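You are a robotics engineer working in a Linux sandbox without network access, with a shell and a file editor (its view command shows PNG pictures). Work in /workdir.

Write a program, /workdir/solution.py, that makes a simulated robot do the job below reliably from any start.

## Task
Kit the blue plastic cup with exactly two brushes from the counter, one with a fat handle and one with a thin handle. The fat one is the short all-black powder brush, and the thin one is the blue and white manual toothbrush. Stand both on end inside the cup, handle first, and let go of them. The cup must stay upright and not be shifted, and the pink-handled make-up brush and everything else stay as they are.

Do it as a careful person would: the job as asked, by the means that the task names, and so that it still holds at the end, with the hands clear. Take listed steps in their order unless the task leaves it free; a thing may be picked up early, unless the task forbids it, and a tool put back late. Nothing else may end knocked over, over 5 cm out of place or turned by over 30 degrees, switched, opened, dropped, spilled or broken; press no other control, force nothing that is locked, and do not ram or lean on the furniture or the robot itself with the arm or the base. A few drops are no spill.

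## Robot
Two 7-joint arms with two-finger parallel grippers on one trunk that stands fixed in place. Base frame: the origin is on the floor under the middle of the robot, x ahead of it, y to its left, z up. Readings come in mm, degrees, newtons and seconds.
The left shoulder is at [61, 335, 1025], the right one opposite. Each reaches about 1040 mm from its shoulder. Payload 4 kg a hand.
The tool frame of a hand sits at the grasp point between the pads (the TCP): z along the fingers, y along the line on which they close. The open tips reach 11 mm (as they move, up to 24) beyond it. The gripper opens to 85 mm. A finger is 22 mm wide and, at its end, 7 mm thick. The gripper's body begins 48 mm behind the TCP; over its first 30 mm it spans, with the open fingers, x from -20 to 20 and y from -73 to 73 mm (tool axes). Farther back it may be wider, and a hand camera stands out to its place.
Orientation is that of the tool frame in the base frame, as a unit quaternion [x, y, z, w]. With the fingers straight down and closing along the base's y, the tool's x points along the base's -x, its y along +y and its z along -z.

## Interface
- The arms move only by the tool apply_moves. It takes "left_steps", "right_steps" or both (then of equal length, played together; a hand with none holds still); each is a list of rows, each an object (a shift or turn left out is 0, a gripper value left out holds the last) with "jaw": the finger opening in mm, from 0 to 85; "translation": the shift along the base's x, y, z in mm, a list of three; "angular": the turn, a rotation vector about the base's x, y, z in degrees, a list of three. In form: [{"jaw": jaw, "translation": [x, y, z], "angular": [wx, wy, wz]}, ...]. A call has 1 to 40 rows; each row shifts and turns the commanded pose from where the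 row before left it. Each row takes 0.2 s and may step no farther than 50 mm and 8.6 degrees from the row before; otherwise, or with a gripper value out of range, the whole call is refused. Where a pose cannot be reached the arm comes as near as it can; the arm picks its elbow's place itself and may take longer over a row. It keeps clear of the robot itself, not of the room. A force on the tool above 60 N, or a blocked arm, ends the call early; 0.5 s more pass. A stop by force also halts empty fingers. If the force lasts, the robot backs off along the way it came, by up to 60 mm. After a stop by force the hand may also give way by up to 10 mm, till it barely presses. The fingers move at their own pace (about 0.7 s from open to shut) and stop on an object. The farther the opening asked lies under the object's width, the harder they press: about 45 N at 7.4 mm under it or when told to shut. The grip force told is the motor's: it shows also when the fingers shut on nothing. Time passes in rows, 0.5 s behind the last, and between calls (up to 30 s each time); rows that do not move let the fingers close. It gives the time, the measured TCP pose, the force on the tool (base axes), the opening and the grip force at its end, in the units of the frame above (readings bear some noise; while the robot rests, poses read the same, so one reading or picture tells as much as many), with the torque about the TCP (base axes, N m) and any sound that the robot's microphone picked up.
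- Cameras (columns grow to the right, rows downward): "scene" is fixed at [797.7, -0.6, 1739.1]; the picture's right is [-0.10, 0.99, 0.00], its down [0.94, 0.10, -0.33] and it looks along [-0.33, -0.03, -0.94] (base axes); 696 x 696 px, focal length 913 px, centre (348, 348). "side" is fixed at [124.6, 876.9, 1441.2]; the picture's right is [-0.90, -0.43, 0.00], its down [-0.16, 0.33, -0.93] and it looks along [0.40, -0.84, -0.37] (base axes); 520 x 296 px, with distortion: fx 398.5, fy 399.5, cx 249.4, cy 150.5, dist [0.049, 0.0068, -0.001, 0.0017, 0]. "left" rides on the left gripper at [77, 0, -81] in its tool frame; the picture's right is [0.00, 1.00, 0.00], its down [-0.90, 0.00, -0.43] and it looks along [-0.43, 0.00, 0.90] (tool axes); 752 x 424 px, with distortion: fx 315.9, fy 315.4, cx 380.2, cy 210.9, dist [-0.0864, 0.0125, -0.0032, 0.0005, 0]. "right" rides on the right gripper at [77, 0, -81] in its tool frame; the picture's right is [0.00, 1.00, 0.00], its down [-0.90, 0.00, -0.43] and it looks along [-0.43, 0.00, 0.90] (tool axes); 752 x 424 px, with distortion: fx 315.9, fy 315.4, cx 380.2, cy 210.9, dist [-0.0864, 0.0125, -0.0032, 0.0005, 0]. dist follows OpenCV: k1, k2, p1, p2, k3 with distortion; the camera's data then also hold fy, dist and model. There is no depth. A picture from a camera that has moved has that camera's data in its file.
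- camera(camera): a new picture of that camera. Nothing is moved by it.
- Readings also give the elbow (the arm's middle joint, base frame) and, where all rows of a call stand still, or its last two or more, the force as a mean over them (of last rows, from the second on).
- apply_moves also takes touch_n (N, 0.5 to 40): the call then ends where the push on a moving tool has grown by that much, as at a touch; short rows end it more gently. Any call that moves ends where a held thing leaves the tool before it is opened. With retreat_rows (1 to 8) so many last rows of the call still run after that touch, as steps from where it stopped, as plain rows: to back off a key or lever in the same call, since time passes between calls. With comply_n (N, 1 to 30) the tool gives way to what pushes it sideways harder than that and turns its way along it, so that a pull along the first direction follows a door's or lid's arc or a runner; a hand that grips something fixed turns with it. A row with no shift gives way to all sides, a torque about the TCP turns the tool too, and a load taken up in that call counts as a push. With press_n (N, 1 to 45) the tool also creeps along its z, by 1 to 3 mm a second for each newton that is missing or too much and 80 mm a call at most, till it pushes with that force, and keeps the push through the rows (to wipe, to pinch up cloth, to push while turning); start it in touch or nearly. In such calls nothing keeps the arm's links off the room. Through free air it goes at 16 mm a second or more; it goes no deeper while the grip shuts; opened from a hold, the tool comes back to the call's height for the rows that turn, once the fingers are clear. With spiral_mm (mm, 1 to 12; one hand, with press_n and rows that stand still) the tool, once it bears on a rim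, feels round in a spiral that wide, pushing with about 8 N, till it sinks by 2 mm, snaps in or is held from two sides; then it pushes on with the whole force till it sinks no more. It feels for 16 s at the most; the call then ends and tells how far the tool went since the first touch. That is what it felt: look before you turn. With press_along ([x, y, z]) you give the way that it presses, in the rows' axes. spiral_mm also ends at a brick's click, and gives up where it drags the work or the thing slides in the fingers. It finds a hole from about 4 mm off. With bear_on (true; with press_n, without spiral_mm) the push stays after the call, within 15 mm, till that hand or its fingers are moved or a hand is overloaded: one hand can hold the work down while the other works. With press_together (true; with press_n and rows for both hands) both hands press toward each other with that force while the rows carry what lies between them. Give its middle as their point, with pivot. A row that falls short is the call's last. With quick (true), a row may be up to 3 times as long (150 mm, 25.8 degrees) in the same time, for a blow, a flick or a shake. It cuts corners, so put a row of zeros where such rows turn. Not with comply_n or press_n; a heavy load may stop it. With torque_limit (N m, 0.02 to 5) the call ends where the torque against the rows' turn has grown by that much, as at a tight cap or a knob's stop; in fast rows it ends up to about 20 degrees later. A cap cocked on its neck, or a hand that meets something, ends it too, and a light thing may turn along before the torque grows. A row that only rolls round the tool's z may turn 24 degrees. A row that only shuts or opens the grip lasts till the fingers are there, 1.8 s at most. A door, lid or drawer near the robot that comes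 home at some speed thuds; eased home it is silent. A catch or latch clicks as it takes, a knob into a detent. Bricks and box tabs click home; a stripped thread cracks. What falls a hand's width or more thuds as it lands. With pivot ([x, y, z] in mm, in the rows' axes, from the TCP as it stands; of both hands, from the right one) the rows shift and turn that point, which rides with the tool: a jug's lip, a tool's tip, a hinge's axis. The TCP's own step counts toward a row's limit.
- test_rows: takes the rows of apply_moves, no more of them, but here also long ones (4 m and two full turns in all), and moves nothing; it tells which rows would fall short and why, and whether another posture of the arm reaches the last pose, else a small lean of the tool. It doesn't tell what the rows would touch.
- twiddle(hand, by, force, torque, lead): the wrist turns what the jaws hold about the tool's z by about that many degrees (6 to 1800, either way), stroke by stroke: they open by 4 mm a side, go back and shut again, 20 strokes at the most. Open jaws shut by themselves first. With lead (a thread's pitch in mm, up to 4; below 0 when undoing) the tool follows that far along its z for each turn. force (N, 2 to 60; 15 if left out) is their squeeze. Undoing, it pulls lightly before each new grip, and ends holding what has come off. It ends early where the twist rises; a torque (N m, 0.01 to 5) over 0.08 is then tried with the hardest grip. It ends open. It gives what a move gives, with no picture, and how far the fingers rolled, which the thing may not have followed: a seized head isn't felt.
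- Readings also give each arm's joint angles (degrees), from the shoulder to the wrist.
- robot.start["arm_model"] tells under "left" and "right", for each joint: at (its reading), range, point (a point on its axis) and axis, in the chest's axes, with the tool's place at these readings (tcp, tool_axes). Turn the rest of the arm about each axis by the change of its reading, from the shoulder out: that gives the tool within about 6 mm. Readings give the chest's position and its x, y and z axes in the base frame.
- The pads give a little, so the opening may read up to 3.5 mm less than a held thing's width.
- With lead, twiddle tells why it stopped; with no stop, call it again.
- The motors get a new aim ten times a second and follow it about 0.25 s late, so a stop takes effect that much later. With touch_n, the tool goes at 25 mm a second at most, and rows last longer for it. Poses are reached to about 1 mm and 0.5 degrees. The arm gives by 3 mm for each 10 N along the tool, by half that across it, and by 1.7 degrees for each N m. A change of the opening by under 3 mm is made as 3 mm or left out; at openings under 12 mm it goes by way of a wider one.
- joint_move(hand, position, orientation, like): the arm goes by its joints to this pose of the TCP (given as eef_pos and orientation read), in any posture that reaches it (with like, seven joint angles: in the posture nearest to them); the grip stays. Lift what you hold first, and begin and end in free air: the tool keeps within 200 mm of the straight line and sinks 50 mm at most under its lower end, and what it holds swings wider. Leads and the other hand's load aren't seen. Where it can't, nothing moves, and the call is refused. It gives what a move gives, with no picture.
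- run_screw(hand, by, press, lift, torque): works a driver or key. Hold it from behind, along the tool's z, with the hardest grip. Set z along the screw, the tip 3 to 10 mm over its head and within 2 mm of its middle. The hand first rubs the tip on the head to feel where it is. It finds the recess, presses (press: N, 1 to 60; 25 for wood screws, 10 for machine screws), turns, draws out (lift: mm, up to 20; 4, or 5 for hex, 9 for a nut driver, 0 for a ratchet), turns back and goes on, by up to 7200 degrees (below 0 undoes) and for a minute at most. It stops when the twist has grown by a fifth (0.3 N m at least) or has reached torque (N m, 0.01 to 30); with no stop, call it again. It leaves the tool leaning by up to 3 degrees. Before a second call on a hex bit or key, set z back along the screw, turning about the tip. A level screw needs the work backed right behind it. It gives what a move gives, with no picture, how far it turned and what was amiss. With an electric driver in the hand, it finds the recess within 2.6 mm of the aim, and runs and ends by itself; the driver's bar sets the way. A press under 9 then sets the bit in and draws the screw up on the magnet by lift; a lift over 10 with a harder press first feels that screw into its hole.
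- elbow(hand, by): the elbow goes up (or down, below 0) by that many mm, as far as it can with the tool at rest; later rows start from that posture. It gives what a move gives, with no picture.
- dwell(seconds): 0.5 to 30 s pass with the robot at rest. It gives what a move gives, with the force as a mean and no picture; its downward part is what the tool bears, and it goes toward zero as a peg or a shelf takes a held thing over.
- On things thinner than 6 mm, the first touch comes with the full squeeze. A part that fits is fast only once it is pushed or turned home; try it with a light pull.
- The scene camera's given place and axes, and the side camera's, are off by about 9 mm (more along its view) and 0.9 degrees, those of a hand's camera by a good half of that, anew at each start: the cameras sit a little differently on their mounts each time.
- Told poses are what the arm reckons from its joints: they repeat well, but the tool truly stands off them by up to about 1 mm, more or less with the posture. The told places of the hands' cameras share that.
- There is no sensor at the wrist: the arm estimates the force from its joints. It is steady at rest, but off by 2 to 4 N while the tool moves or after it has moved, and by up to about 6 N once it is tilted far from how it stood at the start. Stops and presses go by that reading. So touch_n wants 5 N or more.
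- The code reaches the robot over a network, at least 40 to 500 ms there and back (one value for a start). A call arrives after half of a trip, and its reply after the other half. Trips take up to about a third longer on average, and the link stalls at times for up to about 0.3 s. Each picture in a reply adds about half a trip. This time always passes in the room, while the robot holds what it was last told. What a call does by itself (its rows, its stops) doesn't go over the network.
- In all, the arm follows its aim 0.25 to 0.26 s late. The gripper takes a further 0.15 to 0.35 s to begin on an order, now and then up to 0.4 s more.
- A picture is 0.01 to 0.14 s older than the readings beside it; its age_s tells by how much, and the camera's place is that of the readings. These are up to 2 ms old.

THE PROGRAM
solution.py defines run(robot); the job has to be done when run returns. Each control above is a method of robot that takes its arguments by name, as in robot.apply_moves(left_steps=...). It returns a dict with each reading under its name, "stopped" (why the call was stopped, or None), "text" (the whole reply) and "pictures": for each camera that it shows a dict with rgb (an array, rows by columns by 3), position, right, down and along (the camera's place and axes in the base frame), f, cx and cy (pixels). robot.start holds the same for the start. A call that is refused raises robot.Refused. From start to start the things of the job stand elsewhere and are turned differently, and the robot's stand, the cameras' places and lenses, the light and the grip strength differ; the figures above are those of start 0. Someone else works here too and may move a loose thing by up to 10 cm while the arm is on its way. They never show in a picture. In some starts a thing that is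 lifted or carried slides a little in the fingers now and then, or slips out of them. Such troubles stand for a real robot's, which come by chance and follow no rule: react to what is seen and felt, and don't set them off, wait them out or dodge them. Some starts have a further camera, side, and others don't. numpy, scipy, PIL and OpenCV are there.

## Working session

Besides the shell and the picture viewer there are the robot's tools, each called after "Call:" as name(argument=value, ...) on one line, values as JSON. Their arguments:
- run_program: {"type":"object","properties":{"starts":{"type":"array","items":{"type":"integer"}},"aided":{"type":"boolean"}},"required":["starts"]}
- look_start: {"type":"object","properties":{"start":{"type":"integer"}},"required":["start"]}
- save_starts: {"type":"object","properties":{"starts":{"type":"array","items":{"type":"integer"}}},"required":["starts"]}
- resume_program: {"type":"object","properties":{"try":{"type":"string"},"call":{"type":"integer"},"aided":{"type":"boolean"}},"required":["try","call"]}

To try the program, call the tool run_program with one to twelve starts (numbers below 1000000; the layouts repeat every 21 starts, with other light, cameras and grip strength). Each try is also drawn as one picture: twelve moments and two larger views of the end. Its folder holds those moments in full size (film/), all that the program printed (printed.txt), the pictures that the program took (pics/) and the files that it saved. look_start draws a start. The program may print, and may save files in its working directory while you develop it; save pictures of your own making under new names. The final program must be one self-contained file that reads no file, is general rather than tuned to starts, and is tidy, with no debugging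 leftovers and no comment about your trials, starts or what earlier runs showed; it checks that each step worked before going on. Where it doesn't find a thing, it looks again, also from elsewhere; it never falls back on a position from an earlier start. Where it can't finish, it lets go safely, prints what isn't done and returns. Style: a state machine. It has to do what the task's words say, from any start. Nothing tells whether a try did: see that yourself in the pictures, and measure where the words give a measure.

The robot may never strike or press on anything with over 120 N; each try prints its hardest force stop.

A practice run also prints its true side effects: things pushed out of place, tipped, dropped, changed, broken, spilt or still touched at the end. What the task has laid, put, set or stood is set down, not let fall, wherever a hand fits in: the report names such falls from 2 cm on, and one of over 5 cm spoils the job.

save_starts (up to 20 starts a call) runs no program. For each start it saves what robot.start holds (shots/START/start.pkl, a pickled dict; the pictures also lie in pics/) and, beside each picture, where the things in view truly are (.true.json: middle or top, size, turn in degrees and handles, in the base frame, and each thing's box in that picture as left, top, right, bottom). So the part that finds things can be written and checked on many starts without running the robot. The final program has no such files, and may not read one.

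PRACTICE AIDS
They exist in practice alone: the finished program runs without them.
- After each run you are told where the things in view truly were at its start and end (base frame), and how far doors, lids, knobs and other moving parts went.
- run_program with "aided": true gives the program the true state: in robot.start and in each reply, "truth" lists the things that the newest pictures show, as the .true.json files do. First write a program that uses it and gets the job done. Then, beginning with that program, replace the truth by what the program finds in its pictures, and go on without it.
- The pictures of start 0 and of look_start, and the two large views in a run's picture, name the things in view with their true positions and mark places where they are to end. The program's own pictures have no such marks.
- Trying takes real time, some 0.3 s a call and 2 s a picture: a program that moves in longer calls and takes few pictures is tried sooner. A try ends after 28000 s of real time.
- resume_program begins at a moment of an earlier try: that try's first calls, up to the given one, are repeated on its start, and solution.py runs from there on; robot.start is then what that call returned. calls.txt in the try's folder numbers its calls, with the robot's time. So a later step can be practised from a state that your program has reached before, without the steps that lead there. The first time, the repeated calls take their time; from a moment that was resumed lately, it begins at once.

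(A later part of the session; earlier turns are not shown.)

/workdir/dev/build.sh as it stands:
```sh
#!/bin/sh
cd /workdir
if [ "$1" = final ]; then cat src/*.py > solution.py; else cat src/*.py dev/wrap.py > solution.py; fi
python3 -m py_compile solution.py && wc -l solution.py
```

```bash
cd /workdir; cat src/f_*.py src/g_*.py
```

```text
# ---------------------------------------------------------------- planning

SIDES = {'left': 1, 'right': -1}
WRIST_SETBACK, ARM_REACH, WRIST_BEND = 310.0, 718.0, 112.0
SKIM = 1.0            # how near the finger tips come to the counter
WORST_INSERTION = 10.0
LEAST_ROOM = 4.0      # the least distance between the hand and things on the counter

Grasp = namedtuple('Grasp', 'hand backward station dip skew')
Grip = namedtuple('Grip', 'tool held opening')
Insertion = namedtuple('Insertion', 'cost azimuth values tools')


def other(hand):
    return 'right' if hand == 'left' else 'left'


def arm_vector(hand, tool):
    """From the shoulder to the wrist."""
    return tool[..., :3, 3] - WRIST_SETBACK * tool[..., :3, 2] - (61, 335 * SIDES[hand], 1025)


def in_reach(hand, tool):
    arm = arm_vector(hand, tool)
    return 300 < np.linalg.norm(arm) <= ARM_REACH and unit(arm) @ tool[:3, 2] > np.cos(np.radians(WRIST_BEND))


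def drawn_in(hand, tool):
    """The pose, drawn level towards the shoulder as far as the arm's length demands."""
    arm = arm_vector(hand, tool)
    excess = np.hypot(*arm[:2]) - np.sqrt(max((ARM_REACH + 4) ** 2 - arm[2] ** 2, 0))
    return shifted(tool, -max(excess, 0) * unit(arm * (1, 1, 0)))


def lowest_point(tool, gap):
    return moved(tool, np.vstack(pad_corners(gap)))[:, 2].min()


def holding(held, foot, direction, towards):
    """Tool poses that put a held brush at foot and along direction, the fingers leaning towards."""
    def axes(main, second):
        side = unit(np.cross(main, second))
        return np.stack([main, side, np.cross(main, side)], -1)

    rotation = axes(direction, towards) @ axes(held[:3, 2], UP).T
    return pose(foot - rotation @ held[:3, 3], rotation)


def grip_of(grasp, brush, lying, counter):
    """The tool's pose for a grasp, and the brush's pose in it once the jaws have turned it into line."""
    along = unit(lying[:3, 2] * (1, 1, 0))
    rotation = pointing(azimuth_of(along if grasp.backward else -along), grasp.dip)
    pad = block(np.linspace(-11, 11, 23), [0], tip_reach(brush.widths[0]) - np.arange(38)) @ rotation.T
    height = counter + SKIM - pad[:, 2].min()
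    end = moved(lying, UP * grasp.station)
    contact = pad[pad[:, 2] + height <= end[2]] @ along
    tool = pose((end - along * contact.max()) * (1, 1, 0) + UP * height, rotation)
    opening = brush.opening + np.ptp(contact) * np.tan(np.radians(abs(grasp.skew)))
    skewed = turned(tool, end - along * np.ptp(contact) / 2, UP * grasp.skew)
    return Grip(skewed, np.linalg.inv(tool) @ lying, round(opening))


def hand_room(scene, hand, tool, opening):
    """How near the hand comes to anything on its way down to this pose."""
    way = [drawn_in(hand, shifted(tool, UP * lift)) for lift in (0, 25, 50, 85, 130)]
    return scene.room(spread(way, hand_points(opening))).min()


def grip_room(scene, hand, grip, brush, lying):
    """As hand_room, but 0 out of reach or where the jaws would swing the brush into something."""
    if not in_reach(hand, grip.tool):
        return 0
    swing = np.linspace(lying, grip.tool @ grip.held, 4)
    rooms = (scene.room(spread(swing, brush.spine)) - brush.radii).min(1)
    if rooms.min() < min(rooms[0], 5) - 1:
        return 0
    return hand_room(scene, hand, grip.tool, grip.opening)


def rides_up(grasp):
    """Whether the pads' sloping edges are apt to ride up on the handle rather than turn it into line."""
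    slope = min(grasp.dip, 90 - grasp.dip)
    return slope > 15 and np.sin(np.radians(abs(grasp.skew))) > 0.5 * np.tan(np.radians(slope))


def rank_grasps(scene, brush, lying, failed):
    """(cost, grasp, grip) of each grasp that has room, the best first. Likeness to failed ones counts against it."""
    ranked = []
    dips = (brush.dip, 35, 56, 64, 76, 90)
    skews = (0, -5, 5, -10, 10, -15, 15, -22, 22, -32, 32)
    for grasp in map(Grasp._make, product(SIDES, (False, True), brush.stations, dips, skews)):
        grip = grip_of(grasp, brush, lying, scene.counter)
        room = grip_room(scene, grasp.hand, grip, brush, lying)
        if room >= LEAST_ROOM:
            cost = (0.12 * abs(grasp.station - brush.stations[0]) + 0.1 * abs(grasp.dip - brush.dip)
                    + 0.15 * abs(grasp.skew) + 10 * rides_up(grasp) + 0.6 * max(12 - room, 0)
                    + 0.004 * abs(grip.tool[1, 3] - 335 * SIDES[grasp.hand])
                    + 0.9 * sum(a == b for earlier in failed for a, b in zip(grasp, earlier)))
            ranked.append((cost, grasp, grip))
    return sorted(ranked, key=lambda entry: entry[0])


def insertions(scene, hand, brush, held, azimuth, values):
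    """Costs and tool poses, from the top down, of ways to lower a held brush into the cup.

    A row of values is: the foot's last place ahead of and beside the cup's middle, its last
    height over the floor, the brush's last lean ahead and sideways, and how much farther
    back it leans at the top, which shortens the reach.
    """
    level = np.array([heading(azimuth), heading(azimuth + 90)])
    foot = scene.cup + values[:, :2] @ level + (CUP_FLOOR + values[:, 2:3]) * UP
    shares = np.array([1, 0.8, 0.6, 0.4, 0.24, 0.12, 0])[:, None, None]
    axes = unit(UP + np.tan(np.radians(values[:, 3:5] - shares * values[:, 5:] * (1, 0))) @ level)
    feet = foot + shares * axes[-1] * (scene.summit() + 18 - foot[:, 2:]) / axes[-1, :, 2:]
    tools = holding(held, feet, axes, level[0])

    spines = feet[:, :, None] + axes[:, :, None] * brush.spine[:, 2:]
    room = (scene.cup_room(spines) - np.maximum.accumulate(brush.radii)).min((0, 2))
    points = hand_points(brush.release)
    fingers, body = points[points[:, 2] > -62], spread(tools[-1], points[points[:, 2] <= -62][::3])
    for tool in (*tools[-3:], shifted(tools[-1], -20 * tools[-1, :, :3, 2])):
        room = np.minimum(room, scene.cup_room(spread(tool, fingers)).min(1))
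    room = np.minimum(room, np.minimum(scene.room(body), body[..., 2] - scene.counter).min(1) - 4)
    stretch = np.linalg.norm(arm_vector(hand, tools), axis=2).max(0) - ARM_REACH
    cost = (np.maximum(6.5 - room, 0) + 4 * np.maximum(2.5 - room, 0) + np.maximum(stretch + 4, 0)
            + np.abs(values - (0, 0, 2, brush.lean, 0, 0)) @ (0, 0, 0.3, 0.1, 0.02, 0.04))
    return cost, tools


def insertion_at(scene, hand, brush, held, azimuth, values):
    cost, tools = insertions(scene, hand, brush, held, azimuth, values[None])
    return Insertion(cost[0], azimuth, values, list(tools[:, 0]))


def best_insertion(scene, hand, brush, held, azimuth):
    """The cheapest insertion with the fingers pointing towards azimuth, by a narrowing search."""
    random = np.random.default_rng(0)
    low, high = np.array([-17, -17, 2, -20, -16, 0]), np.array([17, 17, 14, 20, 16, 30])
    values = random.uniform(low, high, (400, 6))
    for scatter in (0.2, 0.14, 0.1, 0.07, 0.05, 0.035, 0.02, 0):
        best = values[np.argsort(insertions(scene, hand, brush, held, azimuth, values)[0])[:6]]
        tries = np.repeat(best, 12, 0) + scatter * (high - low) * random.normal(size=(72, 6))
        values = np.vstack([best, np.clip(tries, low, high)])
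    return insertion_at(scene, hand, brush, held, azimuth, values[0])


def rank_insertions(scene, hand, brush, held, swings=(-18, 18, -35, 35, 0, -55)):
    """Usable insertions from several sides, the best first."""
    outward = azimuth_of(scene.cup - (61, 335 * SIDES[hand], 0))
    found = [(best_insertion(scene, hand, brush, held, outward + SIDES[hand] * swing), 0.15 * k)
             for k, swing in enumerate(swings)]
    return [way for way, _ in sorted(found, key=lambda entry: entry[0].cost + entry[1]) if way.cost < WORST_INSERTION]


def direct_grasps(scene, brush, grasps):
    """Those of the better ranked grasps that lead straight into the cup, the best first."""
    costs, found = {}, []
    for cost, grasp, grip in grasps:
        if cost > min([grasps[0][0] + 12, *(entry[0] for entry in found)]):
            break
        if not grasp.backward:
            kind = grasp._replace(skew=0)
            if kind not in costs:
                ways = rank_insertions(scene, grasp.hand, brush, grip.held, (-18, 18))
                costs[kind] = ways[0].cost if ways else None
            if costs[kind] is not None:
                found.append((cost + costs[kind], grasp, grip))
    return sorted(found, key=lambda entry: entry[0])


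def free_places(scene, brush, near):
    """Poses in which the brush would lie on bare counter: first those by the pose near and well inside the edge."""
    middle = moved(near, UP * brush.length / 2)[:2]
    spots = GRID[::12, ::12][scene.to_edge[::12, ::12] > 40]
    places = np.array([brush.lying(spot, azimuth, scene.counter) for spot in spots if distance(spot, middle) < 350
                       for azimuth in range(0, 360, 30)])
    spines = spread(places, brush.spine)
    to_edge = on_grid(scene.to_edge, spines).min(1)
    free = (scene.room(spines).min(1) > 35) & (to_edge > 30)
    costs = brush.travel(near, places) + 2 * np.maximum(70 - to_edge, 0)
    return places[free][np.argsort(costs[free])]


def places_for(scene, brush, near, grasps):
    """Those free places in which one of these grasps has ample reach and room."""
    for place in free_places(scene, brush, near):
        grips = [(grasp.hand, grip_of(grasp, brush, place, scene.counter)) for grasp in grasps]
        if any(in_reach(hand, shifted(grip.tool, (20, 0, 0))) and grip_room(scene, hand, grip, brush, place) > 12
               for hand, grip in grips):
            yield place


def handy_places(scene, brush, near):
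    """Places from which a plain grasp leads straight into the cup."""
    plain = [Grasp(hand, False, brush.stations[0], brush.dip, 0) for hand in SIDES]
    return places_for(scene, brush, near, [grasp for grasp in plain if rank_insertions(
        scene, grasp.hand, brush, grip_of(grasp, brush, near, scene.counter).held, (-18, 18))])


def open_places(scene, brush, near):
    """Places in which the brush can be taken from straight above, and so be turned any way."""
    return places_for(scene, brush, near, [Grasp(hand, False, brush.length / 2, 90, 0) for hand in SIDES])


def layings(scene, hand, brush, held, places):
    """Tool poses, in reach and with room, that lay the held brush in one of these places."""
    for place in places:
        tool = holding(held, place[:3, 3], place[:3, 2], -UP)
        sunk = scene.counter + SKIM - lowest_point(tool, brush.widths[0])
        tool = shifted(tool, UP * max(sunk, 0))
        if in_reach(hand, tool) and hand_room(scene, hand, tool, brush.opening) > 10:
            yield tool


def camera_at(position, azimuth, dip):
    rotation = pointing(azimuth, dip)
    return pose(position - rotation @ CAMERA_IN_TOOL[:3, 3], rotation)


def side_views(scene, hand, azimuth):
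    """Poses from which this hand sees the cup from beside the other one, which points to azimuth."""
    for back, swing in product((230, 280, 340), (75, 62, 90, 105, 50)):
        look = azimuth - SIDES[hand] * swing
        tool = camera_at(scene.cup - back * heading(look) + 340 * UP, look, 18)
        if in_reach(hand, tool):
            yield tool


def top_view(scene, hand):
    """The pose from which this hand looks down into the cup."""
    outward = azimuth_of(scene.cup - (61, 335 * SIDES[hand], 0))
    return drawn_in(hand, camera_at(scene.cup - 15 * heading(outward) + 335 * UP, outward, 45))


# ---------------------------------------------------------------- the arms

CRUISE_HEIGHT = 220.0     # of the TCP over the counter
EASY_WRIST = 145.0        # an angle of the last joint that is well short of its stop
PLAIN_POSTURE = [0, 20, 0, 90, 0, 30, 0]
TOUCH_FORCE = 7.0
MOST_ROWS = 40


class Setback(Exception):
    """A move could not be made, or was cut short."""


def swing_and_roll(start, goal):
    """The turn that brings one pose's z onto the other's, and the roll about z that is left."""
    swing = turn_between(start[:3, 2], goal[:3, 2])
    rest = (turn(swing) @ start[:3, :3]).T @ goal[:3, :3]
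    return swing, np.degrees(np.arctan2(rest[1, 0], rest[0, 0]))


def line(start, goal, step, more_roll=0):
    """Poses a row apart on the straight way to goal."""
    swing, roll = swing_and_roll(start, goal)
    roll += more_roll
    shift = goal[:3, 3] - start[:3, 3]
    count = int(max(np.linalg.norm(shift) / step, np.hypot(np.linalg.norm(swing), roll) / min(8, step / 3))) + 1
    return [pose(start[:3, 3] + share * shift, turn(share * swing) @ start[:3, :3] @ turn(UP * share * roll))
            for share in np.arange(1, count + 1) / count]


def through(start, goals, step):
    return [frame for a, b in zip([start, *goals], goals) for frame in line(a, b, step)]


def rows_of(start, path):
    return [{'translation': (b[:3, 3] - a[:3, 3]).tolist(),
             'angular': Rotation.from_matrix(b[:3, :3] @ a[:3, :3].T).as_rotvec(degrees=True).tolist()}
            for a, b in zip([start, *path], path)]


class Rig:
    """Both arms and their cameras, by the hand's name."""

    def __init__(self, robot):
        self.robot = robot
        self.readings = robot.start
        self.corrections = {}

    def tool(self, hand):
        rotation = Rotation.from_quat(self.readings[f'{hand}_orientation']).as_matrix()
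        return pose(self.readings[f'{hand}_eef_pos'], rotation)

    def gap(self, hand):
        return self.readings[f'{hand}_finger_gap']

    def twisted(self, hand):
        """Whether one of the arm's rolling joints has gone far towards its stop."""
        return np.abs(self.readings[f'{hand}_joint angles'][::2]).max() > 90

    def play(self, hand, rows, **options):
        """Run the rows, and tell why they were stopped, if they were."""
        for first in range(0, len(rows), MOST_ROWS):
            self.readings = self.robot.apply_moves(**{f'{hand}_steps': rows[first:first + MOST_ROWS]}, **options)
            if self.readings['stopped']:
                return self.readings['stopped']
        return None

    def set_jaw(self, hand, gap):
        if abs(self.gap(hand) - gap) > 1:
            self.play(hand, [{'jaw': float(gap)}])

    def follow(self, hand, path, slack=10):
        stopped = self.play(hand, rows_of(self.tool(hand), path) + [{}])
        if stopped or distance(self.tool(hand)[:3, 3], path[-1][:3, 3]) > slack:
            raise Setback(stopped or f'the {hand} hand fell short')

    def move(self, hand, *goals, step=25, slack=10):
        self.follow(hand, through(self.tool(hand), goals, step), slack)

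    def feel(self, hand, *goals):
        """Move slowly through the goals, and tell whether a touch ended the move."""
        start = self.tool(hand)
        return bool(self.play(hand, rows_of(start, through(start, goals, 6)), touch_n=TOUCH_FORCE))

    def can_follow(self, hand, path, then=()):
        """Whether the arm can go along the path, and then on to each of some further poses."""
        sparse = path[::-int(np.ceil(len(path) / (MOST_ROWS - len(then))))][::-1]
        reply = self.robot.test_rows(**{f'{hand}_steps': rows_of(self.tool(hand), [*sparse, *then])})
        return 'every row is in reach' in reply['text']

    def risen(self, hand, height):
        """The hand's pose raised to height and rolled clear of the wrist's stop, and the wrist's angle there."""
        start, wound = self.tool(hand), SIDES[hand] * self.readings[f'{hand}_joint angles'][6]
        rise = max(height - start[2, 3], 0)
        roll = np.clip(np.clip(wound, -EASY_WRIST, EASY_WRIST) - wound, -rise / 2, rise / 2)
        return rolled(shifted(start, UP * rise), roll), wound + roll

    def route(self, hand, goal, cruise, then=(), step=40):
        """A way up to the cruise height, across and down to goal; None if the arm can't go it and then on."""
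        height = max(cruise, goal[2, 3])
        up, wound = self.risen(hand, height)
        over = shifted(goal, UP * (height - goal[2, 3]))
        roll = swing_and_roll(up, goal)[1]
        for more in sorted((0, -360 * np.sign(roll)), key=lambda k: abs(wound + roll + k) + 0.3 * abs(roll + k)):
            path = line(self.tool(hand), up, step) + line(up, over, step, more) + line(over, goal, step)
            path = [drawn_in(hand, frame) for frame in path]
            if self.can_follow(hand, path, then):
                return path
        return None

    def jump(self, hand, goal, cruise):
        """Rise, then go to goal by the joints, into a plain posture."""
        self.move(hand, drawn_in(hand, self.risen(hand, cruise + 90)[0]), slack=30)
        self.readings = self.robot.joint_move(hand=hand, position=goal[:3, 3].tolist(), like=PLAIN_POSTURE,
                                              orientation=Rotation.from_matrix(goal[:3, :3]).as_quat().tolist())

    def picture(self, hand):
        return self.robot.camera(camera=hand)['pictures'][hand]

    def calibrate(self, hand):
        """Find how the hand's camera sits on its mount, by where the fingers show in it."""
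        shots = []
        for gap in (25, 85):
            self.set_jaw(hand, gap)
            shots.append((self.picture(hand), self.gap(hand)))
        correction = mount_correction(shots)
        if correction is not None:
            self.corrections[hand] = correction

    def view(self, hand):
        """A new view from the hand's camera, with both hands masked out."""
        view = View(self.picture(hand), self.corrections[hand])
        mask = view.cover(HAND_PARTS, self.tool(other(hand)), 3) | view.cover([PALM - 4 * UP], self.tool(hand), 6)
        for each in SIDES:
            mask |= view.cover(finger_parts(self.gap(each)), self.tool(each), 3)
        return view.without(mask)
```

```bash
cd /workdir; cat src/h_*.py
```

```text
# ---------------------------------------------------------------- the job

# Places, azimuths and dips of the left hand; the right hand mirrors them.
LOOKOUTS = (((680, 170, 1090), -15, 50), ((640, 270, 1140), -30, 48),
            ((720, 130, 1130), 5, 40), ((600, 190, 1150), 0, 60))
PARKING = ((710, 540, 1135), 12, 43)
HOVER_HEIGHT = 55.0
EASE_OFF = 8.0            # how far the hand rises after touching the counter
MOST_VISITS = 24          # to one state with one brush
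MOST_SETBACKS = 20


class State(Enum):
    SURVEY = auto()      # find the cup and the next brush
    PLAN = auto()        # choose a hand and a grasp
    APPROACH = auto()    # go over the brush, looking on the way
    TAKE = auto()        # go down, shut the fingers and lift
    CARRY = auto()       # turn the brush upright and bring it over the cup
    AIM = auto()         # measure how it sits in the fingers, and line it up
    LOWER = auto()       # lower it to the cup's floor
    RELEASE = auto()     # let go and draw back
    VERIFY = auto()      # see what stands in the cup
    LAY_DOWN = auto()    # put the brush on the counter
    RECOVER = auto()     # get clear after a setback
    FINISH = auto()      # park the hands
    GIVE_UP = auto()     # put down whatever is held, where the hand is
    DONE = auto()


def mirrored(hand, place, azimuth, dip):
    return pose(np.multiply(place, (1, SIDES[hand], 1)), pointing(azimuth * SIDES[hand], dip))


def apart(brush, a, b):
    """How far the brush's handle, in one pose, lies beside its axis in the other."""
    return np.linalg.norm(moved(np.linalg.inv(b) @ a, brush.spine[:24])[:, :2], axis=1).max()


class Job:
    """The state machine: each state is a method of its name that returns the next state."""

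    def __init__(self, robot):
        self.robot, self.rig, self.scene = robot, Rig(robot), Scene()
        self.faults = {}          # what is amiss, by brush
        self.visits = Counter()   # by state and brush
        self.misses = Counter()   # looks that led nowhere since a brush was last lifted
        self.setbacks = 0
        self.failed = {brush: [] for brush in BRUSHES}    # grasps that led nowhere
        self.brush = None         # the brush being worked on
        self.lying = None         # its pose on the counter
        self.grasp = None         # how it is taken
        self.held = None          # its pose in the tool frame, while it is held
        self.way = None           # how it goes into the cup
        self.posts = None         # places still to try for the watching hand
        self.let_go = {}          # poses in which brushes left the fingers in or over the cup

    def run(self):
        state = State.SURVEY
        while state is not State.DONE:
            state = self.step(state)
        self.report()

    def step(self, state):
        self.visits[state, self.brush] += 1
        if self.visits[state, self.brush] > MOST_VISITS and self.brush not in self.faults:
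            self.faults[self.brush] = f'too many tries in {state.name}'
            return State.RECOVER
        try:
            return getattr(self, state.name.lower())()
        except (Setback, self.robot.Refused, ValueError, cv2.error) as setback:
            print(f'Setback in {state.name}: {setback}')
            self.setbacks += 1
            if state is State.GIVE_UP:
                return State.DONE
            return State.RECOVER if self.setbacks < MOST_SETBACKS else State.GIVE_UP

    def report(self):
        for brush in BRUSHES:
            if brush in self.scene.standing:
                print(f'The {brush.name} stands in the cup.')
            else:
                print(f'Not done with the {brush.name}: {self.faults.get(brush, "too many setbacks")}.')

    # ---- moving

    @property
    def hand(self):
        return self.grasp.hand

    @property
    def cruise(self):
        return LOOKOUTS[0][0][2] if self.scene.counter is None else self.scene.counter + CRUISE_HEIGHT

    def try_travel(self, hand, goal, then=(), step=40):
        path = self.rig.route(hand, goal, self.cruise, then, step)
        if path:
            self.rig.follow(hand, path)
        return bool(path)

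    def park(self, hand):
        """Bring an empty hand out of the way, and its arm into a plain posture."""
        goal = mirrored(hand, *PARKING)
        there = distance(self.rig.tool(hand)[:3, 3], goal[:3, 3]) < 20 or self.try_travel(hand, goal)
        if not there or self.rig.twisted(hand):
            self.rig.jump(hand, goal, self.cruise)

    def travel(self, hand, goal):
        """Bring an empty hand to goal, by way of its parking place if need be."""
        if not self.try_travel(hand, goal):
            self.park(hand)
            if not self.try_travel(hand, goal):
                raise Setback(f'the {hand} arm finds no way')

    def shift_hand(self, shift, step=25):
        self.rig.move(self.hand, drawn_in(self.hand, shifted(self.rig.tool(self.hand), shift)), step=step)

    def withdraw(self):
        """Draw the fingers back from the cup along their own length."""
        back = -self.rig.tool(self.hand)[:3, 2]
        self.shift_hand(40 * back, step=6)
        self.shift_hand(70 * back)

    def touch_down(self, goal):
        """Lower the hand, by way of goal, until it touches, and ease off; tell how high the finger tips were."""
        self.rig.feel(self.hand, shifted(goal, -10 * UP))
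        touched = self.rig.tool(self.hand)
        self.shift_hand(EASE_OFF * UP)
        return lowest_point(touched, self.rig.gap(self.hand))

    def put_down(self, goal):
        """Lower the held brush, by way of goal, until something is touched; let go and rise."""
        self.touch_down(goal)
        self.shift_hand(UP * (SKIM - EASE_OFF), step=6)
        self.held = None
        self.rig.set_jaw(self.hand, self.brush.opening)
        self.shift_hand(UP * HOVER_HEIGHT, step=12)

    def holds(self):
        """Whether the fingers still have the brush between them."""
        return self.held is not None and self.brush.widths[0] < self.rig.gap(self.hand) < self.brush.widths[1]

    def check_hold(self):
        if not self.holds():
            raise Setback(f'the {self.brush.name} is not in the fingers')

    # ---- looking

    def without_brushes(self, views, sought=None):
        """The views without the brushes that stand in the cup or are held, but for the one sought."""
        frames = {brush: frame for brush, frame in self.scene.standing.items() if brush is not sought}
        if self.held is not None:
            frames[self.brush] = self.rig.tool(self.hand) @ self.held
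        for brush, frame in frames.items():
            views = [view.without(view.cover(brush.parts, frame, 4)) for view in views]
        return views

    def without_cup(self, views, mouth=False):
        """The views without the cup; with mouth, what shows through its opening stays."""
        frame = pose(self.scene.cup)
        return [view.without(view.cover(CUP_PARTS, frame, 2) & ~view.cover([CUP_MOUTH] * mouth, frame))
                for view in views]

    def see_cup(self, views):
        """Find the cup anew; tell how far it is from where it was, or None if it isn't seen."""
        known = None if self.scene.cup is None else np.append(self.scene.cup[:2], self.scene.counter)
        cup = find_cup(self.without_brushes(views), known)
        if cup is None:
            return None
        if known is None:
            self.scene.cup = cup
            self.scene.note_height(cup[2])
        shift = distance(cup, self.scene.cup)
        self.scene.move_cup(cup)
        return shift

    def see_lying(self, views, known=None):
        """Find the brush on the counter and map what lies round it; tell whether it is seen."""
        views = self.without_cup(self.without_brushes(views))
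        lying = find_lying(views, self.brush, self.scene.counter, known)
        if lying is not None:
            self.lying = lying
            self.scene.map_clutter(views, self.brush, lying)
        return lying is not None

    def see_standing(self, views, brush):
        """Look for the brush in the cup and note how it stands; tell whether it is seen."""
        expected = self.scene.standing.get(brush, self.let_go[brush])
        views = self.without_cup(self.without_brushes(views, brush), mouth=True)
        frame = find_standing(views, brush, self.scene.cup, expected)
        if frame is not None:
            self.scene.standing[brush] = frame
        return frame is not None

    def see_held(self, views):
        """Measure how the brush sits in the fingers; tell how far it has slid, or None if it isn't seen."""
        held = find_held(self.without_cup(views, mouth=True), self.brush, self.rig.tool(self.hand), self.held)
        if held is None:
            return None
        slide, self.held = apart(self.brush, held, self.held), held
        return slide

    def both_views(self):
        return [self.rig.view(hand) for hand in SIDES]

    def look_out(self, lookout):
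        """Bring both hands, open, to a lookout. Gives their views, once their cameras are calibrated."""
        for hand in sorted(SIDES, key=lambda hand: SIDES[hand] * self.rig.tool(hand)[1, 3]):
            self.travel(hand, mirrored(hand, *lookout))
            if self.rig.twisted(hand):
                self.park(hand)
                self.travel(hand, mirrored(hand, *lookout))
            if hand in self.rig.corrections:
                self.rig.set_jaw(hand, 85)
            else:
                self.rig.calibrate(hand)
        return self.both_views() if len(self.rig.corrections) == len(SIDES) else []

    def post_watcher(self):
        """Bring the free hand to the next place from which it can watch the cup."""
        watcher = other(self.hand)
        self.rig.set_jaw(watcher, 85)
        return any(self.try_travel(watcher, post) for post in self.posts)

    # ---- choosing

    def grip(self):
        return grip_of(self.grasp, self.brush, self.lying, self.scene.counter)

    def choices(self):
        """Grasps that lead into the cup, then those that allow laying the brush in a better place."""
        grasps = rank_grasps(self.scene, self.brush, self.lying, self.failed[self.brush])
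        yield from direct_grasps(self.scene, self.brush, grasps)
        for better_places in (handy_places, open_places):
            places = list(better_places(self.scene, self.brush, self.lying))
            for cost, grasp, grip in grasps[:60]:
                if next(layings(self.scene, grasp.hand, self.brush, grip.held, places), None) is not None:
                    yield cost, grasp, grip

    def resting_poses(self):
        """Tool poses that lay the held brush in the best kind of place that they can, or back where it lay."""
        for places in (handy_places, open_places, free_places):
            found = places(self.scene, self.brush, self.lying)
            yield from islice(layings(self.scene, self.hand, self.brush, self.held, found), 6)
        yield self.grip().tool

    def look_again(self, fault):
        """Survey from the next lookout; after two rounds of them, note the fault and leave the brush."""
        self.misses[self.brush] += 1
        if self.misses[self.brush] >= 2 * len(LOOKOUTS):
            self.faults[self.brush] = fault
        return State.SURVEY

    def miss(self):
        """Note that the grasp has missed the brush, and look for it again."""
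        self.failed[self.brush].append(self.grasp)
        return self.look_again('the fingers keep missing it')

    def regrasp(self):
        """Note that the grasp leads nowhere, and lay the brush down to take it anew."""
        self.failed[self.brush].append(self.grasp)
        return State.LAY_DOWN

    # ---- states

    def survey(self):
        waiting = [brush for brush in BRUSHES if brush not in self.scene.standing and brush not in self.faults]
        if not waiting:
            return State.FINISH
        self.brush = waiting[0]
        views = self.look_out(LOOKOUTS[self.misses[self.brush] % len(LOOKOUTS)])
        self.see_cup(views)
        if self.scene.cup is None:
            return self.look_again('no upright cup is to be seen')
        if not self.scene.top.any():
            self.scene.map_top(views)
        if self.see_lying(views):
            return State.PLAN
        if self.brush in self.let_go and self.see_standing(views, self.brush):
            return State.SURVEY
        return self.look_again('it is not to be seen')

    def plan(self):
        for _, grasp, grip in self.choices():
            self.park(other(grasp.hand))
            if self.rig.route(grasp.hand, grip.tool, self.cruise):
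                self.grasp = grasp
                return State.APPROACH
        return self.look_again('no hand can get at it')

    def approach(self):
        for height in (CRUISE_HEIGHT, HOVER_HEIGHT):
            planned = self.grip()
            goal = drawn_in(self.hand, shifted(planned.tool, UP * height))
            if height == CRUISE_HEIGHT:
                self.travel(self.hand, goal)
                self.rig.set_jaw(self.hand, 85)
            else:
                self.rig.set_jaw(self.hand, planned.opening)
                self.rig.move(self.hand, goal)
            views = [self.rig.view(self.hand)]
            self.see_cup(views)
            if not self.see_lying(views, self.lying):
                return self.look_again('it is not to be seen from close by')
            grip = self.grip()
            room = grip_room(self.scene, self.hand, grip, self.brush, self.lying)
            if distance(grip.tool[:3, 3], planned.tool[:3, 3]) > 12 or room < LEAST_ROOM - 2:
                return State.PLAN
        return State.TAKE

    def take(self):
        grip = self.grip()
        self.rig.move(self.hand, drawn_in(self.hand, shifted(grip.tool, UP * HOVER_HEIGHT)))
        height = self.touch_down(grip.tool)
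        error = UP * (height - self.scene.counter)
        if error[2] > 8 or not lies_at(self.rig.view(self.hand), self.brush, shifted(self.lying, error)):
            return self.miss()
        self.rig.move(self.hand, shifted(grip.tool, error), step=6)
        self.scene.note_height(height)
        self.rig.set_jaw(self.hand, 0)
        self.held = grip.held
        self.let_go.pop(self.brush, None)
        if not self.holds():
            self.held = None
            self.rig.set_jaw(self.hand, grip.opening)
            return self.miss()
        self.shift_hand(UP * HOVER_HEIGHT, step=12)
        self.check_hold()
        self.misses[self.brush] = 0
        return State.LAY_DOWN if self.grasp.backward else State.CARRY

    def carry(self):
        self.park(other(self.hand))
        for way in rank_insertions(self.scene, self.hand, self.brush, self.held):
            posts = list(side_views(self.scene, other(self.hand), way.azimuth))
            top, low = way.tools[0], way.tools[-1]
            then = [rolled(top, 12), rolled(top, -12), *way.tools, shifted(low, -110 * low[:3, 2])]
            if posts and self.try_travel(self.hand, top, then, step=25):
                self.check_hold()
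                self.way, self.posts = way, iter(posts)
                if self.post_watcher():
                    return State.AIM
        return self.regrasp()

    def aim(self):
        views = self.both_views()
        self.check_hold()
        shift = self.see_cup(views)
        if shift is not None and shift > 25:
            return State.CARRY
        if shift is None or self.see_held(views) is None:
            return State.AIM if self.post_watcher() else self.regrasp()
        for brush in self.let_go:
            self.see_standing(views, brush)
        choice = (self.scene, self.hand, self.brush, self.held, self.way.azimuth)
        way = insertion_at(*choice, self.way.values)
        if way.cost > self.way.cost + 0.7:
            way = min(way, best_insertion(*choice), key=lambda each: each.cost)
        if way.cost > WORST_INSERTION or not self.rig.can_follow(self.hand, way.tools):
            return State.CARRY
        off = apart(self.brush, self.rig.tool(self.hand) @ self.held, way.tools[0] @ self.held)
        self.way = way
        self.rig.move(self.hand, way.tools[0], step=12)
        return State.LOWER if off < 9 else State.AIM

    def lower(self):
        tools = self.way.tools
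        blocked = self.rig.feel(self.hand, *tools[1:4])
        self.check_hold()
        if not blocked:
            views = self.both_views()
            blocked = any(change is not None and change > 5 for change in (self.see_cup(views), self.see_held(views)))
        if not blocked:
            self.rig.feel(self.hand, *tools[4:])
            self.check_hold()
            blocked = self.rig.tool(self.hand)[2, 3] > tools[-1][2, 3] + 8
        if not blocked:
            return State.RELEASE
        height = self.rig.tool(self.hand)[2, 3]
        self.rig.move(self.hand, *[tool for tool in tools[:0:-1] if tool[2, 3] > height], tools[0], step=8)
        return State.AIM

    def release(self):
        self.let_go[self.brush] = self.rig.tool(self.hand) @ self.held
        self.held = None
        self.rig.set_jaw(self.hand, self.brush.release)
        self.withdraw()
        return State.VERIFY

    def verify(self):
        self.rig.set_jaw(self.hand, 85)
        views = self.both_views()
        nearer = 'left' if self.scene.cup[1] > 0 else 'right'
        self.park(other(nearer))
        if self.try_travel(nearer, top_view(self.scene, nearer)):
            views.append(self.rig.view(nearer))
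        shift = self.see_cup(views)
        if shift is not None and shift > 8:
            print(f'The cup has moved by {shift:.0f} mm.')
        for brush in self.let_go:
            if not self.see_standing(views, brush):
                self.scene.standing.pop(brush, None)
        return State.SURVEY

    def lay_down(self):
        self.park(other(self.hand))
        for goal in self.resting_poses():
            hover = drawn_in(self.hand, shifted(goal, UP * HOVER_HEIGHT))
            if self.try_travel(self.hand, hover, [goal], step=25):
                self.check_hold()
                self.put_down(goal)
                return State.SURVEY
        raise Setback(f'there is no place to lay the {self.brush.name}')

    def recover(self):
        if self.grasp is None:
            return State.SURVEY
        self.rig.play(self.hand, [{}, {}])
        if self.holds():
            return State.LAY_DOWN if self.brush in self.faults or self.grasp.backward else State.CARRY
        tool = self.rig.tool(self.hand)
        if self.held is not None and distance(tool[:2, 3], self.scene.cup[:2]) < 120:
            self.let_go[self.brush] = tool @ self.held
        self.held = None
        if distance(tool[:3, 3], self.scene.cup + UP * CUP_HEIGHT) < 70:
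            self.withdraw()
        return State.SURVEY

    def finish(self):
        for hand in sorted(SIDES, key=lambda hand: -SIDES[hand] * self.rig.tool(hand)[1, 3]):
            self.park(hand)
        return State.DONE

    def give_up(self):
        print('Giving up: the hands are not parked.')
        if self.holds():
            tool = self.rig.tool(self.hand)
            self.put_down(shifted(tool, UP * (self.scene.counter - lowest_point(tool, self.rig.gap(self.hand)))))
        return State.DONE


def run(robot):
    Job(robot).run()
```

```bash
cd /workdir; cp -r src src_v6; sh dev/build.sh final; cp solution.py dev/final_v2.py; tail -5 solution.py; grep -n "open(\|truth\|pickle\|import " solution.py; md5sum solution.py
```

```text
1488 solution.py
        return State.DONE


def run(robot):
    Job(robot).run()
11:from collections import Counter, namedtuple
12:from copy import copy
13:from dataclasses import dataclass
14:from enum import Enum, auto
15:from functools import lru_cache
16:from itertools import islice, product
18:import cv2
19:import numpy as np
20:from scipy.spatial import ConvexHull
21:from scipy.spatial.transform import Rotation
bc41ac8d90567733e217551c6888bc92  solution.py
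```

Call:
run_program(starts=[420,421,422,423,424,425,426,427,428,429,430,431], aided=false)

```text
start 420: the program ran to its end; ended at 226 s after 115 calls; force stops 0; side effects: none; picture: runs/027_start420/film.png
truly, at the start (base frame, mm): toothbrush middle [697.0, 43.0, 866.0], turned -11.0 degrees; beaker top [762.0, -9.0, 864.0], turned 93.0 degrees; powder brush middle [664.0, -170.0, 872.0], turned -91.0 degrees; makeup brush middle [675.0, -78.0, 876.0], turned 0.0 degrees; plastic cup middle [762.0, -9.0, 910.0], turned 93.0 degrees
truly, at the end (base frame, mm): toothbrush middle [758.0, -27.0, 942.0], turned -56.0 degrees; beaker top [762.0, -9.0, 864.0], turned 93.0 degrees; powder brush middle [772.0, -6.0, 926.0], turned 128.0 degrees; yellow sponge middle [900.0, -530.0, 873.0]; lid middle [1000.0, -520.0, 908.0], turned -90.0 degrees; rinsing jug middle [997.0, -679.0, 925.0], turned -145.0 degrees; clay mask jar middle [1000.0, -520.0, 885.0], turned -90.0 degrees; hairbrush middle [916.0, -300.0, 880.0], turned -82.0 degrees
truly, parts that move: top vanity drawer slides from 0 (shut) to 575 (open) mm: 0 at the start, 0 to 0 on the way, 0 at the end; second vanity drawer slides from 0 (shut) to 575 (open) mm: 0 at the start, 0 to 0 on the way, 0 at the end; dryer switch slides from 0 (shut) to 16 (open) mm: -0 at the start, -0 to -0 on the way, -0 at the end
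The powder brush stands in the cup.
The toothbrush stands in the cup.

start 421: the program ran to its end; ended at 233 s after 108 calls; force stops 0; side effects: none; picture: runs/027_start421/film.png
truly, at the start (base frame, mm): toothbrush middle [697.0, 143.0, 866.0], turned -11.0 degrees; beaker top [790.0, 205.0, 864.0], turned 92.0 degrees; powder brush middle [664.0, -70.0, 872.0], turned -91.0 degrees; makeup brush middle [675.0, 22.0, 876.0], turned 0.0 degrees; plastic cup middle [790.0, 205.0, 910.0], turned 92.0 degrees
truly, at the end (base frame, mm): toothbrush middle [811.0, 210.0, 941.0], turned -20.0 degrees; beaker top [790.0, 205.0, 864.0], turned 92.0 degrees; powder brush middle [795.0, 196.0, 926.0], turned 60.0 degrees; yellow sponge middle [900.0, -430.0, 873.0]; rinsing jug middle [997.0, -579.0, 925.0], turned -145.0 degrees; lid middle [1000.0, -420.0, 908.0], turned -90.0 degrees; clay mask jar middle [1000.0, -420.0, 885.0], turned -90.0 degrees; plastic cup middle [790.0, 205.0, 910.0], turned 92.0 degrees
truly, parts that move: top vanity drawer slides from 0 (shut) to 575 (open) mm: 0 at the start, 0 to 0 on the way, 0 at the end; dryer switch slides from 0 (shut) to 16 (open) mm: -0 at the start, -0 to -0 on the way, -0 at the end; second vanity drawer slides from 0 (shut) to 575 (open) mm: 0 at the start, 0 to 0 on the way, 0 at the end
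The powder brush stands in the cup.
The toothbrush stands in the cup.

start 422: the program ran to its end; ended at 262 s after 120 calls; force stops 0; side effects: none; picture: runs/027_start422/film.png
truly, at the start (base frame, mm): toothbrush middle [747.0, 93.0, 866.0], turned -11.0 degrees; beaker top [758.0, 250.0, 864.0], turned 151.0 degrees; powder brush middle [714.0, -120.0, 872.0], turned -91.0 degrees; plastic cup middle [758.0, 250.0, 910.0], turned 151.0 degrees; makeup brush middle [725.0, -28.0, 876.0], turned 0.0 degrees
truly, at the end (base frame, mm): toothbrush middle [747.0, 272.0, 942.0], turned -10.0 degrees; beaker top [758.0, 250.0, 864.0], turned 151.0 degrees; powder brush middle [763.0, 246.0, 925.0], turned 57.0 degrees; yellow sponge middle [950.0, -480.0, 873.0]; plastic cup middle [758.0, 250.0, 910.0], turned 151.0 degrees; rinsing jug middle [1047.0, -629.0, 925.0], turned -145.0 degrees; lid middle [1050.0, -470.0, 908.0], turned -90.0 degrees; clay mask jar middle [1050.0, -470.0, 885.0], turned -90.0 degrees
truly, parts that move: top vanity drawer slides from 0 (shut) to 575 (open) mm: 0 at the start, 0 to 0 on the way, 0 at the end; dryer switch slides from 0 (shut) to 16 (open) mm: -0 at the start, -0 to -0 on the way, -0 at the end
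The powder brush stands in the cup.
The toothbrush stands in the cup.

start 423: the program ran to its end; ended at 277 s after 132 calls; force stops 0; side effects: none; picture: runs/027_start423/film.png
truly, at the start (base frame, mm): toothbrush middle [747.0, 93.0, 866.0], turned -11.0 degrees; beaker top [681.0, 44.0, 864.0], turned -178.0 degrees; powder brush middle [714.0, -120.0, 872.0], turned -91.0 degrees; plastic cup middle [681.0, 44.0, 910.0], turned -178.0 degrees; makeup brush middle [725.0, -28.0, 876.0], turned 0.0 degrees
truly, at the end (base frame, mm): toothbrush middle [662.0, 38.0, 943.0], turned -42.0 degrees; beaker top [681.0, 44.0, 864.0], turned -178.0 degrees; powder brush middle [684.0, 52.0, 926.0], turned 128.0 degrees; yellow sponge middle [950.0, -479.0, 873.0]; rinsing jug middle [1047.0, -629.0, 925.0], turned -145.0 degrees; lid middle [1050.0, -470.0, 908.0], turned -90.0 degrees; clay mask jar middle [1050.0, -470.0, 885.0], turned -90.0 degrees
truly, parts that move: top vanity drawer slides from 0 (shut) to 575 (open) mm: 0 at the start, 0 to 0 on the way, 0 at the end; second vanity drawer slides from 0 (shut) to 575 (open) mm: 0 at the start, 0 to 0 on the way, 0 at the end; dryer switch slides from 0 (shut) to 16 (open) mm: -0 at the start, -0 to -0 on the way, -0 at the end
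Setback in CARRY: stopped in row 5 (left hand): the held thing left the tool; the commanded pose is now the measured one
The powder brush stands in the cup.
The toothbrush stands in the cup.

start 424: the program ran to its end; ended at 245 s after 102 calls; force stops 0; side effects: none; picture: runs/027_start424/film.png
truly, at the start (base frame, mm): toothbrush middle [747.0, 93.0, 866.0], turned -11.0 degrees; beaker top [661.0, 63.0, 864.0], turned -67.0 degrees; powder brush middle [714.0, -120.0, 872.0], turned -91.0 degrees; plastic cup middle [661.0, 63.0, 910.0], turned -67.0 degrees; makeup brush middle [725.0, -28.0, 876.0], turned 0.0 degrees
truly, at the end (base frame, mm): toothbrush middle [658.0, 44.0, 942.0], turned -57.0 degrees; beaker top [661.0, 63.0, 864.0], turned -67.0 degrees; powder brush middle [668.0, 70.0, 926.0], turned 135.0 degrees; yellow sponge middle [950.0, -480.0, 873.0]; rinsing jug middle [1047.0, -629.0, 925.0], turned -145.0 degrees; lid middle [1050.0, -470.0, 908.0], turned -90.0 degrees; clay mask jar middle [1050.0, -470.0, 885.0], turned -90.0 degrees
truly, parts that move: top vanity drawer slides from 0 (shut) to 575 (open) mm: 0 at the start, 0 to 0 on the way, 0 at the end; second vanity drawer slides from 0 (shut) to 575 (open) mm: 0 at the start, 0 to 0 on the way, 0 at the end; dryer switch slides from 0 (shut) to 16 (open) mm: -0 at the start, -0 to -0 on the way, -0 at the end
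The powder brush stands in the cup.
The toothbrush stands in the cup.

start 425: the program ran to its end; ended at 195 s after 100 calls; force stops 0; side effects: none; picture: runs/027_start425/film.png
truly, at the start (base frame, mm): toothbrush middle [747.0, 93.0, 866.0], turned -11.0 degrees; beaker top [800.0, -208.0, 864.0], turned 23.0 degrees; powder brush middle [714.0, -120.0, 872.0], turned -91.0 degrees
truly, at the end (base frame, mm): toothbrush middle [782.0, -189.0, 950.0], turned -56.0 degrees; beaker top [800.0, -208.0, 864.0], turned 23.0 degrees; powder brush middle [808.0, -203.0, 926.0], turned 104.0 degrees; yellow sponge middle [950.0, -480.0, 873.0]; rinsing jug middle [1047.0, -629.0, 925.0], turned -145.0 degrees; plastic cup middle [800.0, -208.0, 910.0], turned 23.0 degrees; lid middle [1050.0, -470.0, 908.0], turned -90.0 degrees; clay mask jar middle [1050.0, -470.0, 885.0], turned -90.0 degrees
truly, parts that move: top vanity drawer slides from 0 (shut) to 575 (open) mm: 0 at the start, 0 to 0 on the way, 0 at the end; toothbrush button slides from 0 (shut) to 2 (open) mm: -0 at the start, -0 to -0 on the way, -0 at the end; dryer switch slides from 0 (shut) to 16 (open) mm: -0 at the start, -0 to -0 on the way, -0 at the end
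The powder brush stands in the cup.
The toothbrush stands in the cup.

start 426: the program ran to its end; ended at 227 s after 101 calls; force stops 0; side effects: none; picture: runs/027_start426/film.png
truly, at the start (base frame, mm): toothbrush middle [747.0, 93.0, 866.0], turned -11.0 degrees; beaker top [856.0, -104.0, 864.0], turned 15.0 degrees; powder brush middle [714.0, -120.0, 872.0], turned -91.0 degrees
truly, at the end (base frame, mm): toothbrush middle [855.0, -81.0, 939.0], turned -25.0 degrees; beaker top [856.0, -104.0, 864.0], turned 15.0 degrees; powder brush middle [869.0, -106.0, 927.0], turned 75.0 degrees; yellow sponge middle [950.0, -479.0, 873.0]; rinsing jug middle [1047.0, -629.0, 925.0], turned -145.0 degrees; lid middle [1050.0, -470.0, 908.0], turned -90.0 degrees; clay mask jar middle [1050.0, -470.0, 885.0], turned -90.0 degrees
truly, parts that move: top vanity drawer slides from 0 (shut) to 575 (open) mm: 0 at the start, 0 to 0 on the way, 0 at the end; dryer switch slides from 0 (shut) to 16 (open) mm: -0 at the start, -0 to -0 on the way, -0 at the end; toothbrush button slides from 0 (shut) to 2 (open) mm: -0 at the start, -0 to -0 on the way, -0 at the end
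The powder brush stands in the cup.
The toothbrush stands in the cup.

start 427: the program ran to its end; ended at 213 s after 100 calls; force stops 0; side effects: none; picture: runs/027_start427/film.png
truly, at the start (base frame, mm): toothbrush middle [697.0, 143.0, 866.0], turned -11.0 degrees; beaker top [779.0, 145.0, 864.0], turned 146.0 degrees; powder brush middle [664.0, -70.0, 872.0], turned -91.0 degrees; makeup brush middle [675.0, 22.0, 876.0], turned 0.0 degrees
truly, at the end (base frame, mm): toothbrush middle [777.0, 146.0, 948.0], turned -6.0 degrees; beaker top [779.0, 145.0, 864.0], turned 146.0 degrees; powder brush middle [787.0, 139.0, 926.0], turned 49.0 degrees; yellow sponge middle [900.0, -430.0, 873.0]; rinsing jug middle [997.0, -579.0, 925.0], turned -145.0 degrees; lid middle [1000.0, -420.0, 908.0], turned -90.0 degrees; clay mask jar middle [1000.0, -420.0, 885.0], turned -90.0 degrees
truly, parts that move: top vanity drawer slides from 0 (shut) to 575 (open) mm: 0 at the start, 0 to 0 on the way, 0 at the end; dryer switch slides from 0 (shut) to 16 (open) mm: -0 at the start, -0 to -0 on the way, -0 at the end
The powder brush stands in the cup.
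The toothbrush stands in the cup.

start 428: the program ran to its end; ended at 271 s after 121 calls; force stops 0; side effects: none; picture: runs/027_start428/film.png
truly, at the start (base frame, mm): toothbrush middle [697.0, 93.0, 866.0], turned -11.0 degrees; beaker top [610.0, 62.0, 864.0], turned -118.0 degrees; powder brush middle [664.0, -120.0, 872.0], turned -91.0 degrees; plastic cup middle [610.0, 62.0, 910.0], turned -118.0 degrees
truly, at the end (base frame, mm): toothbrush middle [595.0, 54.0, 943.0], turned -50.0 degrees; beaker top [610.0, 63.0, 864.0], turned -118.0 degrees; powder brush middle [617.0, 62.0, 925.0], turned 135.0 degrees; yellow sponge middle [900.0, -480.0, 873.0]; rinsing jug middle [997.0, -629.0, 925.0], turned -145.0 degrees; lid middle [1000.0, -470.0, 908.0], turned -90.0 degrees; clay mask jar middle [1000.0, -470.0, 885.0], turned -90.0 degrees; hairbrush middle [916.0, -250.0, 880.0], turned -82.0 degrees
truly, parts that move: top vanity drawer slides from 0 (shut) to 575 (open) mm: 0 at the start, 0 to 0 on the way, 0 at the end; second vanity drawer slides from 0 (shut) to 575 (open) mm: 0 at the start, 0 to 0 on the way, 0 at the end; dryer switch slides from 0 (shut) to 16 (open) mm: -0 at the start, -0 to -0 on the way, -0 at the end
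The powder brush stands in the cup.
The toothbrush stands in the cup.

start 429: the program ran to its end; ended at 223 s after 104 calls; force stops 0; side effects: none; picture: runs/027_start429/film.png
truly, at the start (base frame, mm): toothbrush middle [697.0, 93.0, 866.0], turned -11.0 degrees; beaker top [630.0, 56.0, 864.0], turned -83.0 degrees; powder brush middle [664.0, -120.0, 872.0], turned -91.0 degrees; plastic cup middle [630.0, 56.0, 910.0], turned -83.0 degrees; makeup brush middle [675.0, -28.0, 876.0], turned 0.0 degrees
truly, at the end (base frame, mm): toothbrush middle [628.0, 38.0, 941.0], turned -72.0 degrees; beaker top [630.0, 56.0, 864.0], turned -83.0 degrees; powder brush middle [639.0, 58.0, 925.0], turned 145.0 degrees; yellow sponge middle [900.0, -480.0, 873.0]; rinsing jug middle [997.0, -629.0, 925.0], turned -145.0 degrees; lid middle [1000.0, -470.0, 908.0], turned -90.0 degrees; clay mask jar middle [1000.0, -470.0, 885.0], turned -90.0 degrees; hairbrush middle [916.0, -250.0, 880.0], turned -82.0 degrees
truly, parts that move: top vanity drawer slides from 0 (shut) to 575 (open) mm: 0 at the start, 0 to 0 on the way, 0 at the end; second vanity drawer slides from 0 (shut) to 575 (open) mm: 0 at the start, 0 to 0 on the way, 0 at the end; dryer switch slides from 0 (shut) to 16 (open) mm: -0 at the start, -0 to -0 on the way, -0 at the end
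The powder brush stands in the cup.
The toothbrush stands in the cup.

start 430: the program ran to its end; ended at 264 s after 130 calls; force stops 0; side effects: none; picture: runs/027_start430/film.png
truly, at the start (base frame, mm): toothbrush middle [697.0, 93.0, 866.0], turned -11.0 degrees; beaker top [812.0, -114.0, 864.0], turned -177.0 degrees; powder brush middle [664.0, -120.0, 872.0], turned -91.0 degrees; makeup brush middle [675.0, -28.0, 876.0], turned 0.0 degrees
truly, at the end (base frame, mm): toothbrush middle [787.0, -109.0, 942.0], turned 115.0 degrees; beaker top [812.0, -114.0, 864.0], turned -177.0 degrees; powder brush middle [822.0, -113.0, 926.0], turned 79.0 degrees; yellow sponge middle [900.0, -480.0, 873.0]; rinsing jug middle [997.0, -629.0, 925.0], turned -145.0 degrees; lid middle [1000.0, -470.0, 908.0], turned -90.0 degrees; clay mask jar middle [1000.0, -470.0, 885.0], turned -90.0 degrees; hairbrush middle [916.0, -250.0, 880.0], turned -82.0 degrees
truly, parts that move: top vanity drawer slides from 0 (shut) to 575 (open) mm: 0 at the start, 0 to 0 on the way, 0 at the end; dryer switch slides from 0 (shut) to 16 (open) mm: -0 at the start, -0 to -0 on the way, -0 at the end; toothbrush button slides from 0 (shut) to 2 (open) mm: -0 at the start, -0 to -0 on the way, -0 at the end
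Setback in TAKE: stopped in row 5 (left hand): the held thing left the tool; the commanded pose is now the measured one
The powder brush stands in the cup.
The toothbrush stands in the cup.

start 431: the program ran to its end; ended at 285 s after 132 calls; force stops 0; side effects: none; picture: runs/027_start431/film.png
truly, at the start (base frame, mm): toothbrush middle [697.0, 43.0, 866.0], turned -11.0 degrees; beaker top [771.0, 63.0, 864.0], turned 48.0 degrees; powder brush middle [664.0, -170.0, 872.0], turned -91.0 degrees; plastic cup middle [771.0, 63.0, 910.0], turned 48.0 degrees; makeup brush middle [675.0, -78.0, 876.0], turned 0.0 degrees
truly, at the end (base frame, mm): toothbrush middle [789.0, 56.0, 941.0], turned -4.0 degrees; beaker top [771.0, 63.0, 864.0], turned 48.0 degrees; powder brush middle [780.0, 72.0, 927.0], turned 138.0 degrees; yellow sponge middle [900.0, -530.0, 873.0]; lid middle [1000.0, -520.0, 908.0], turned -90.0 degrees; rinsing jug middle [997.0, -679.0, 925.0], turned -145.0 degrees; clay mask jar middle [1000.0, -520.0, 885.0], turned -90.0 degrees; hairbrush middle [916.0, -300.0, 880.0], turned -82.0 degrees
truly, parts that move: top vanity drawer slides from 0 (shut) to 575 (open) mm: 0 at the start, 0 to 0 on the way, 0 at the end; second vanity drawer slides from 0 (shut) to 575 (open) mm: 0 at the start, 0 to 0 on the way, 0 at the end; dryer switch slides from 0 (shut) to 16 (open) mm: -0 at the start, -0 to -0 on the way, -0 at the end
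The powder brush stands in the cup.
The toothbrush stands in the cup.
```

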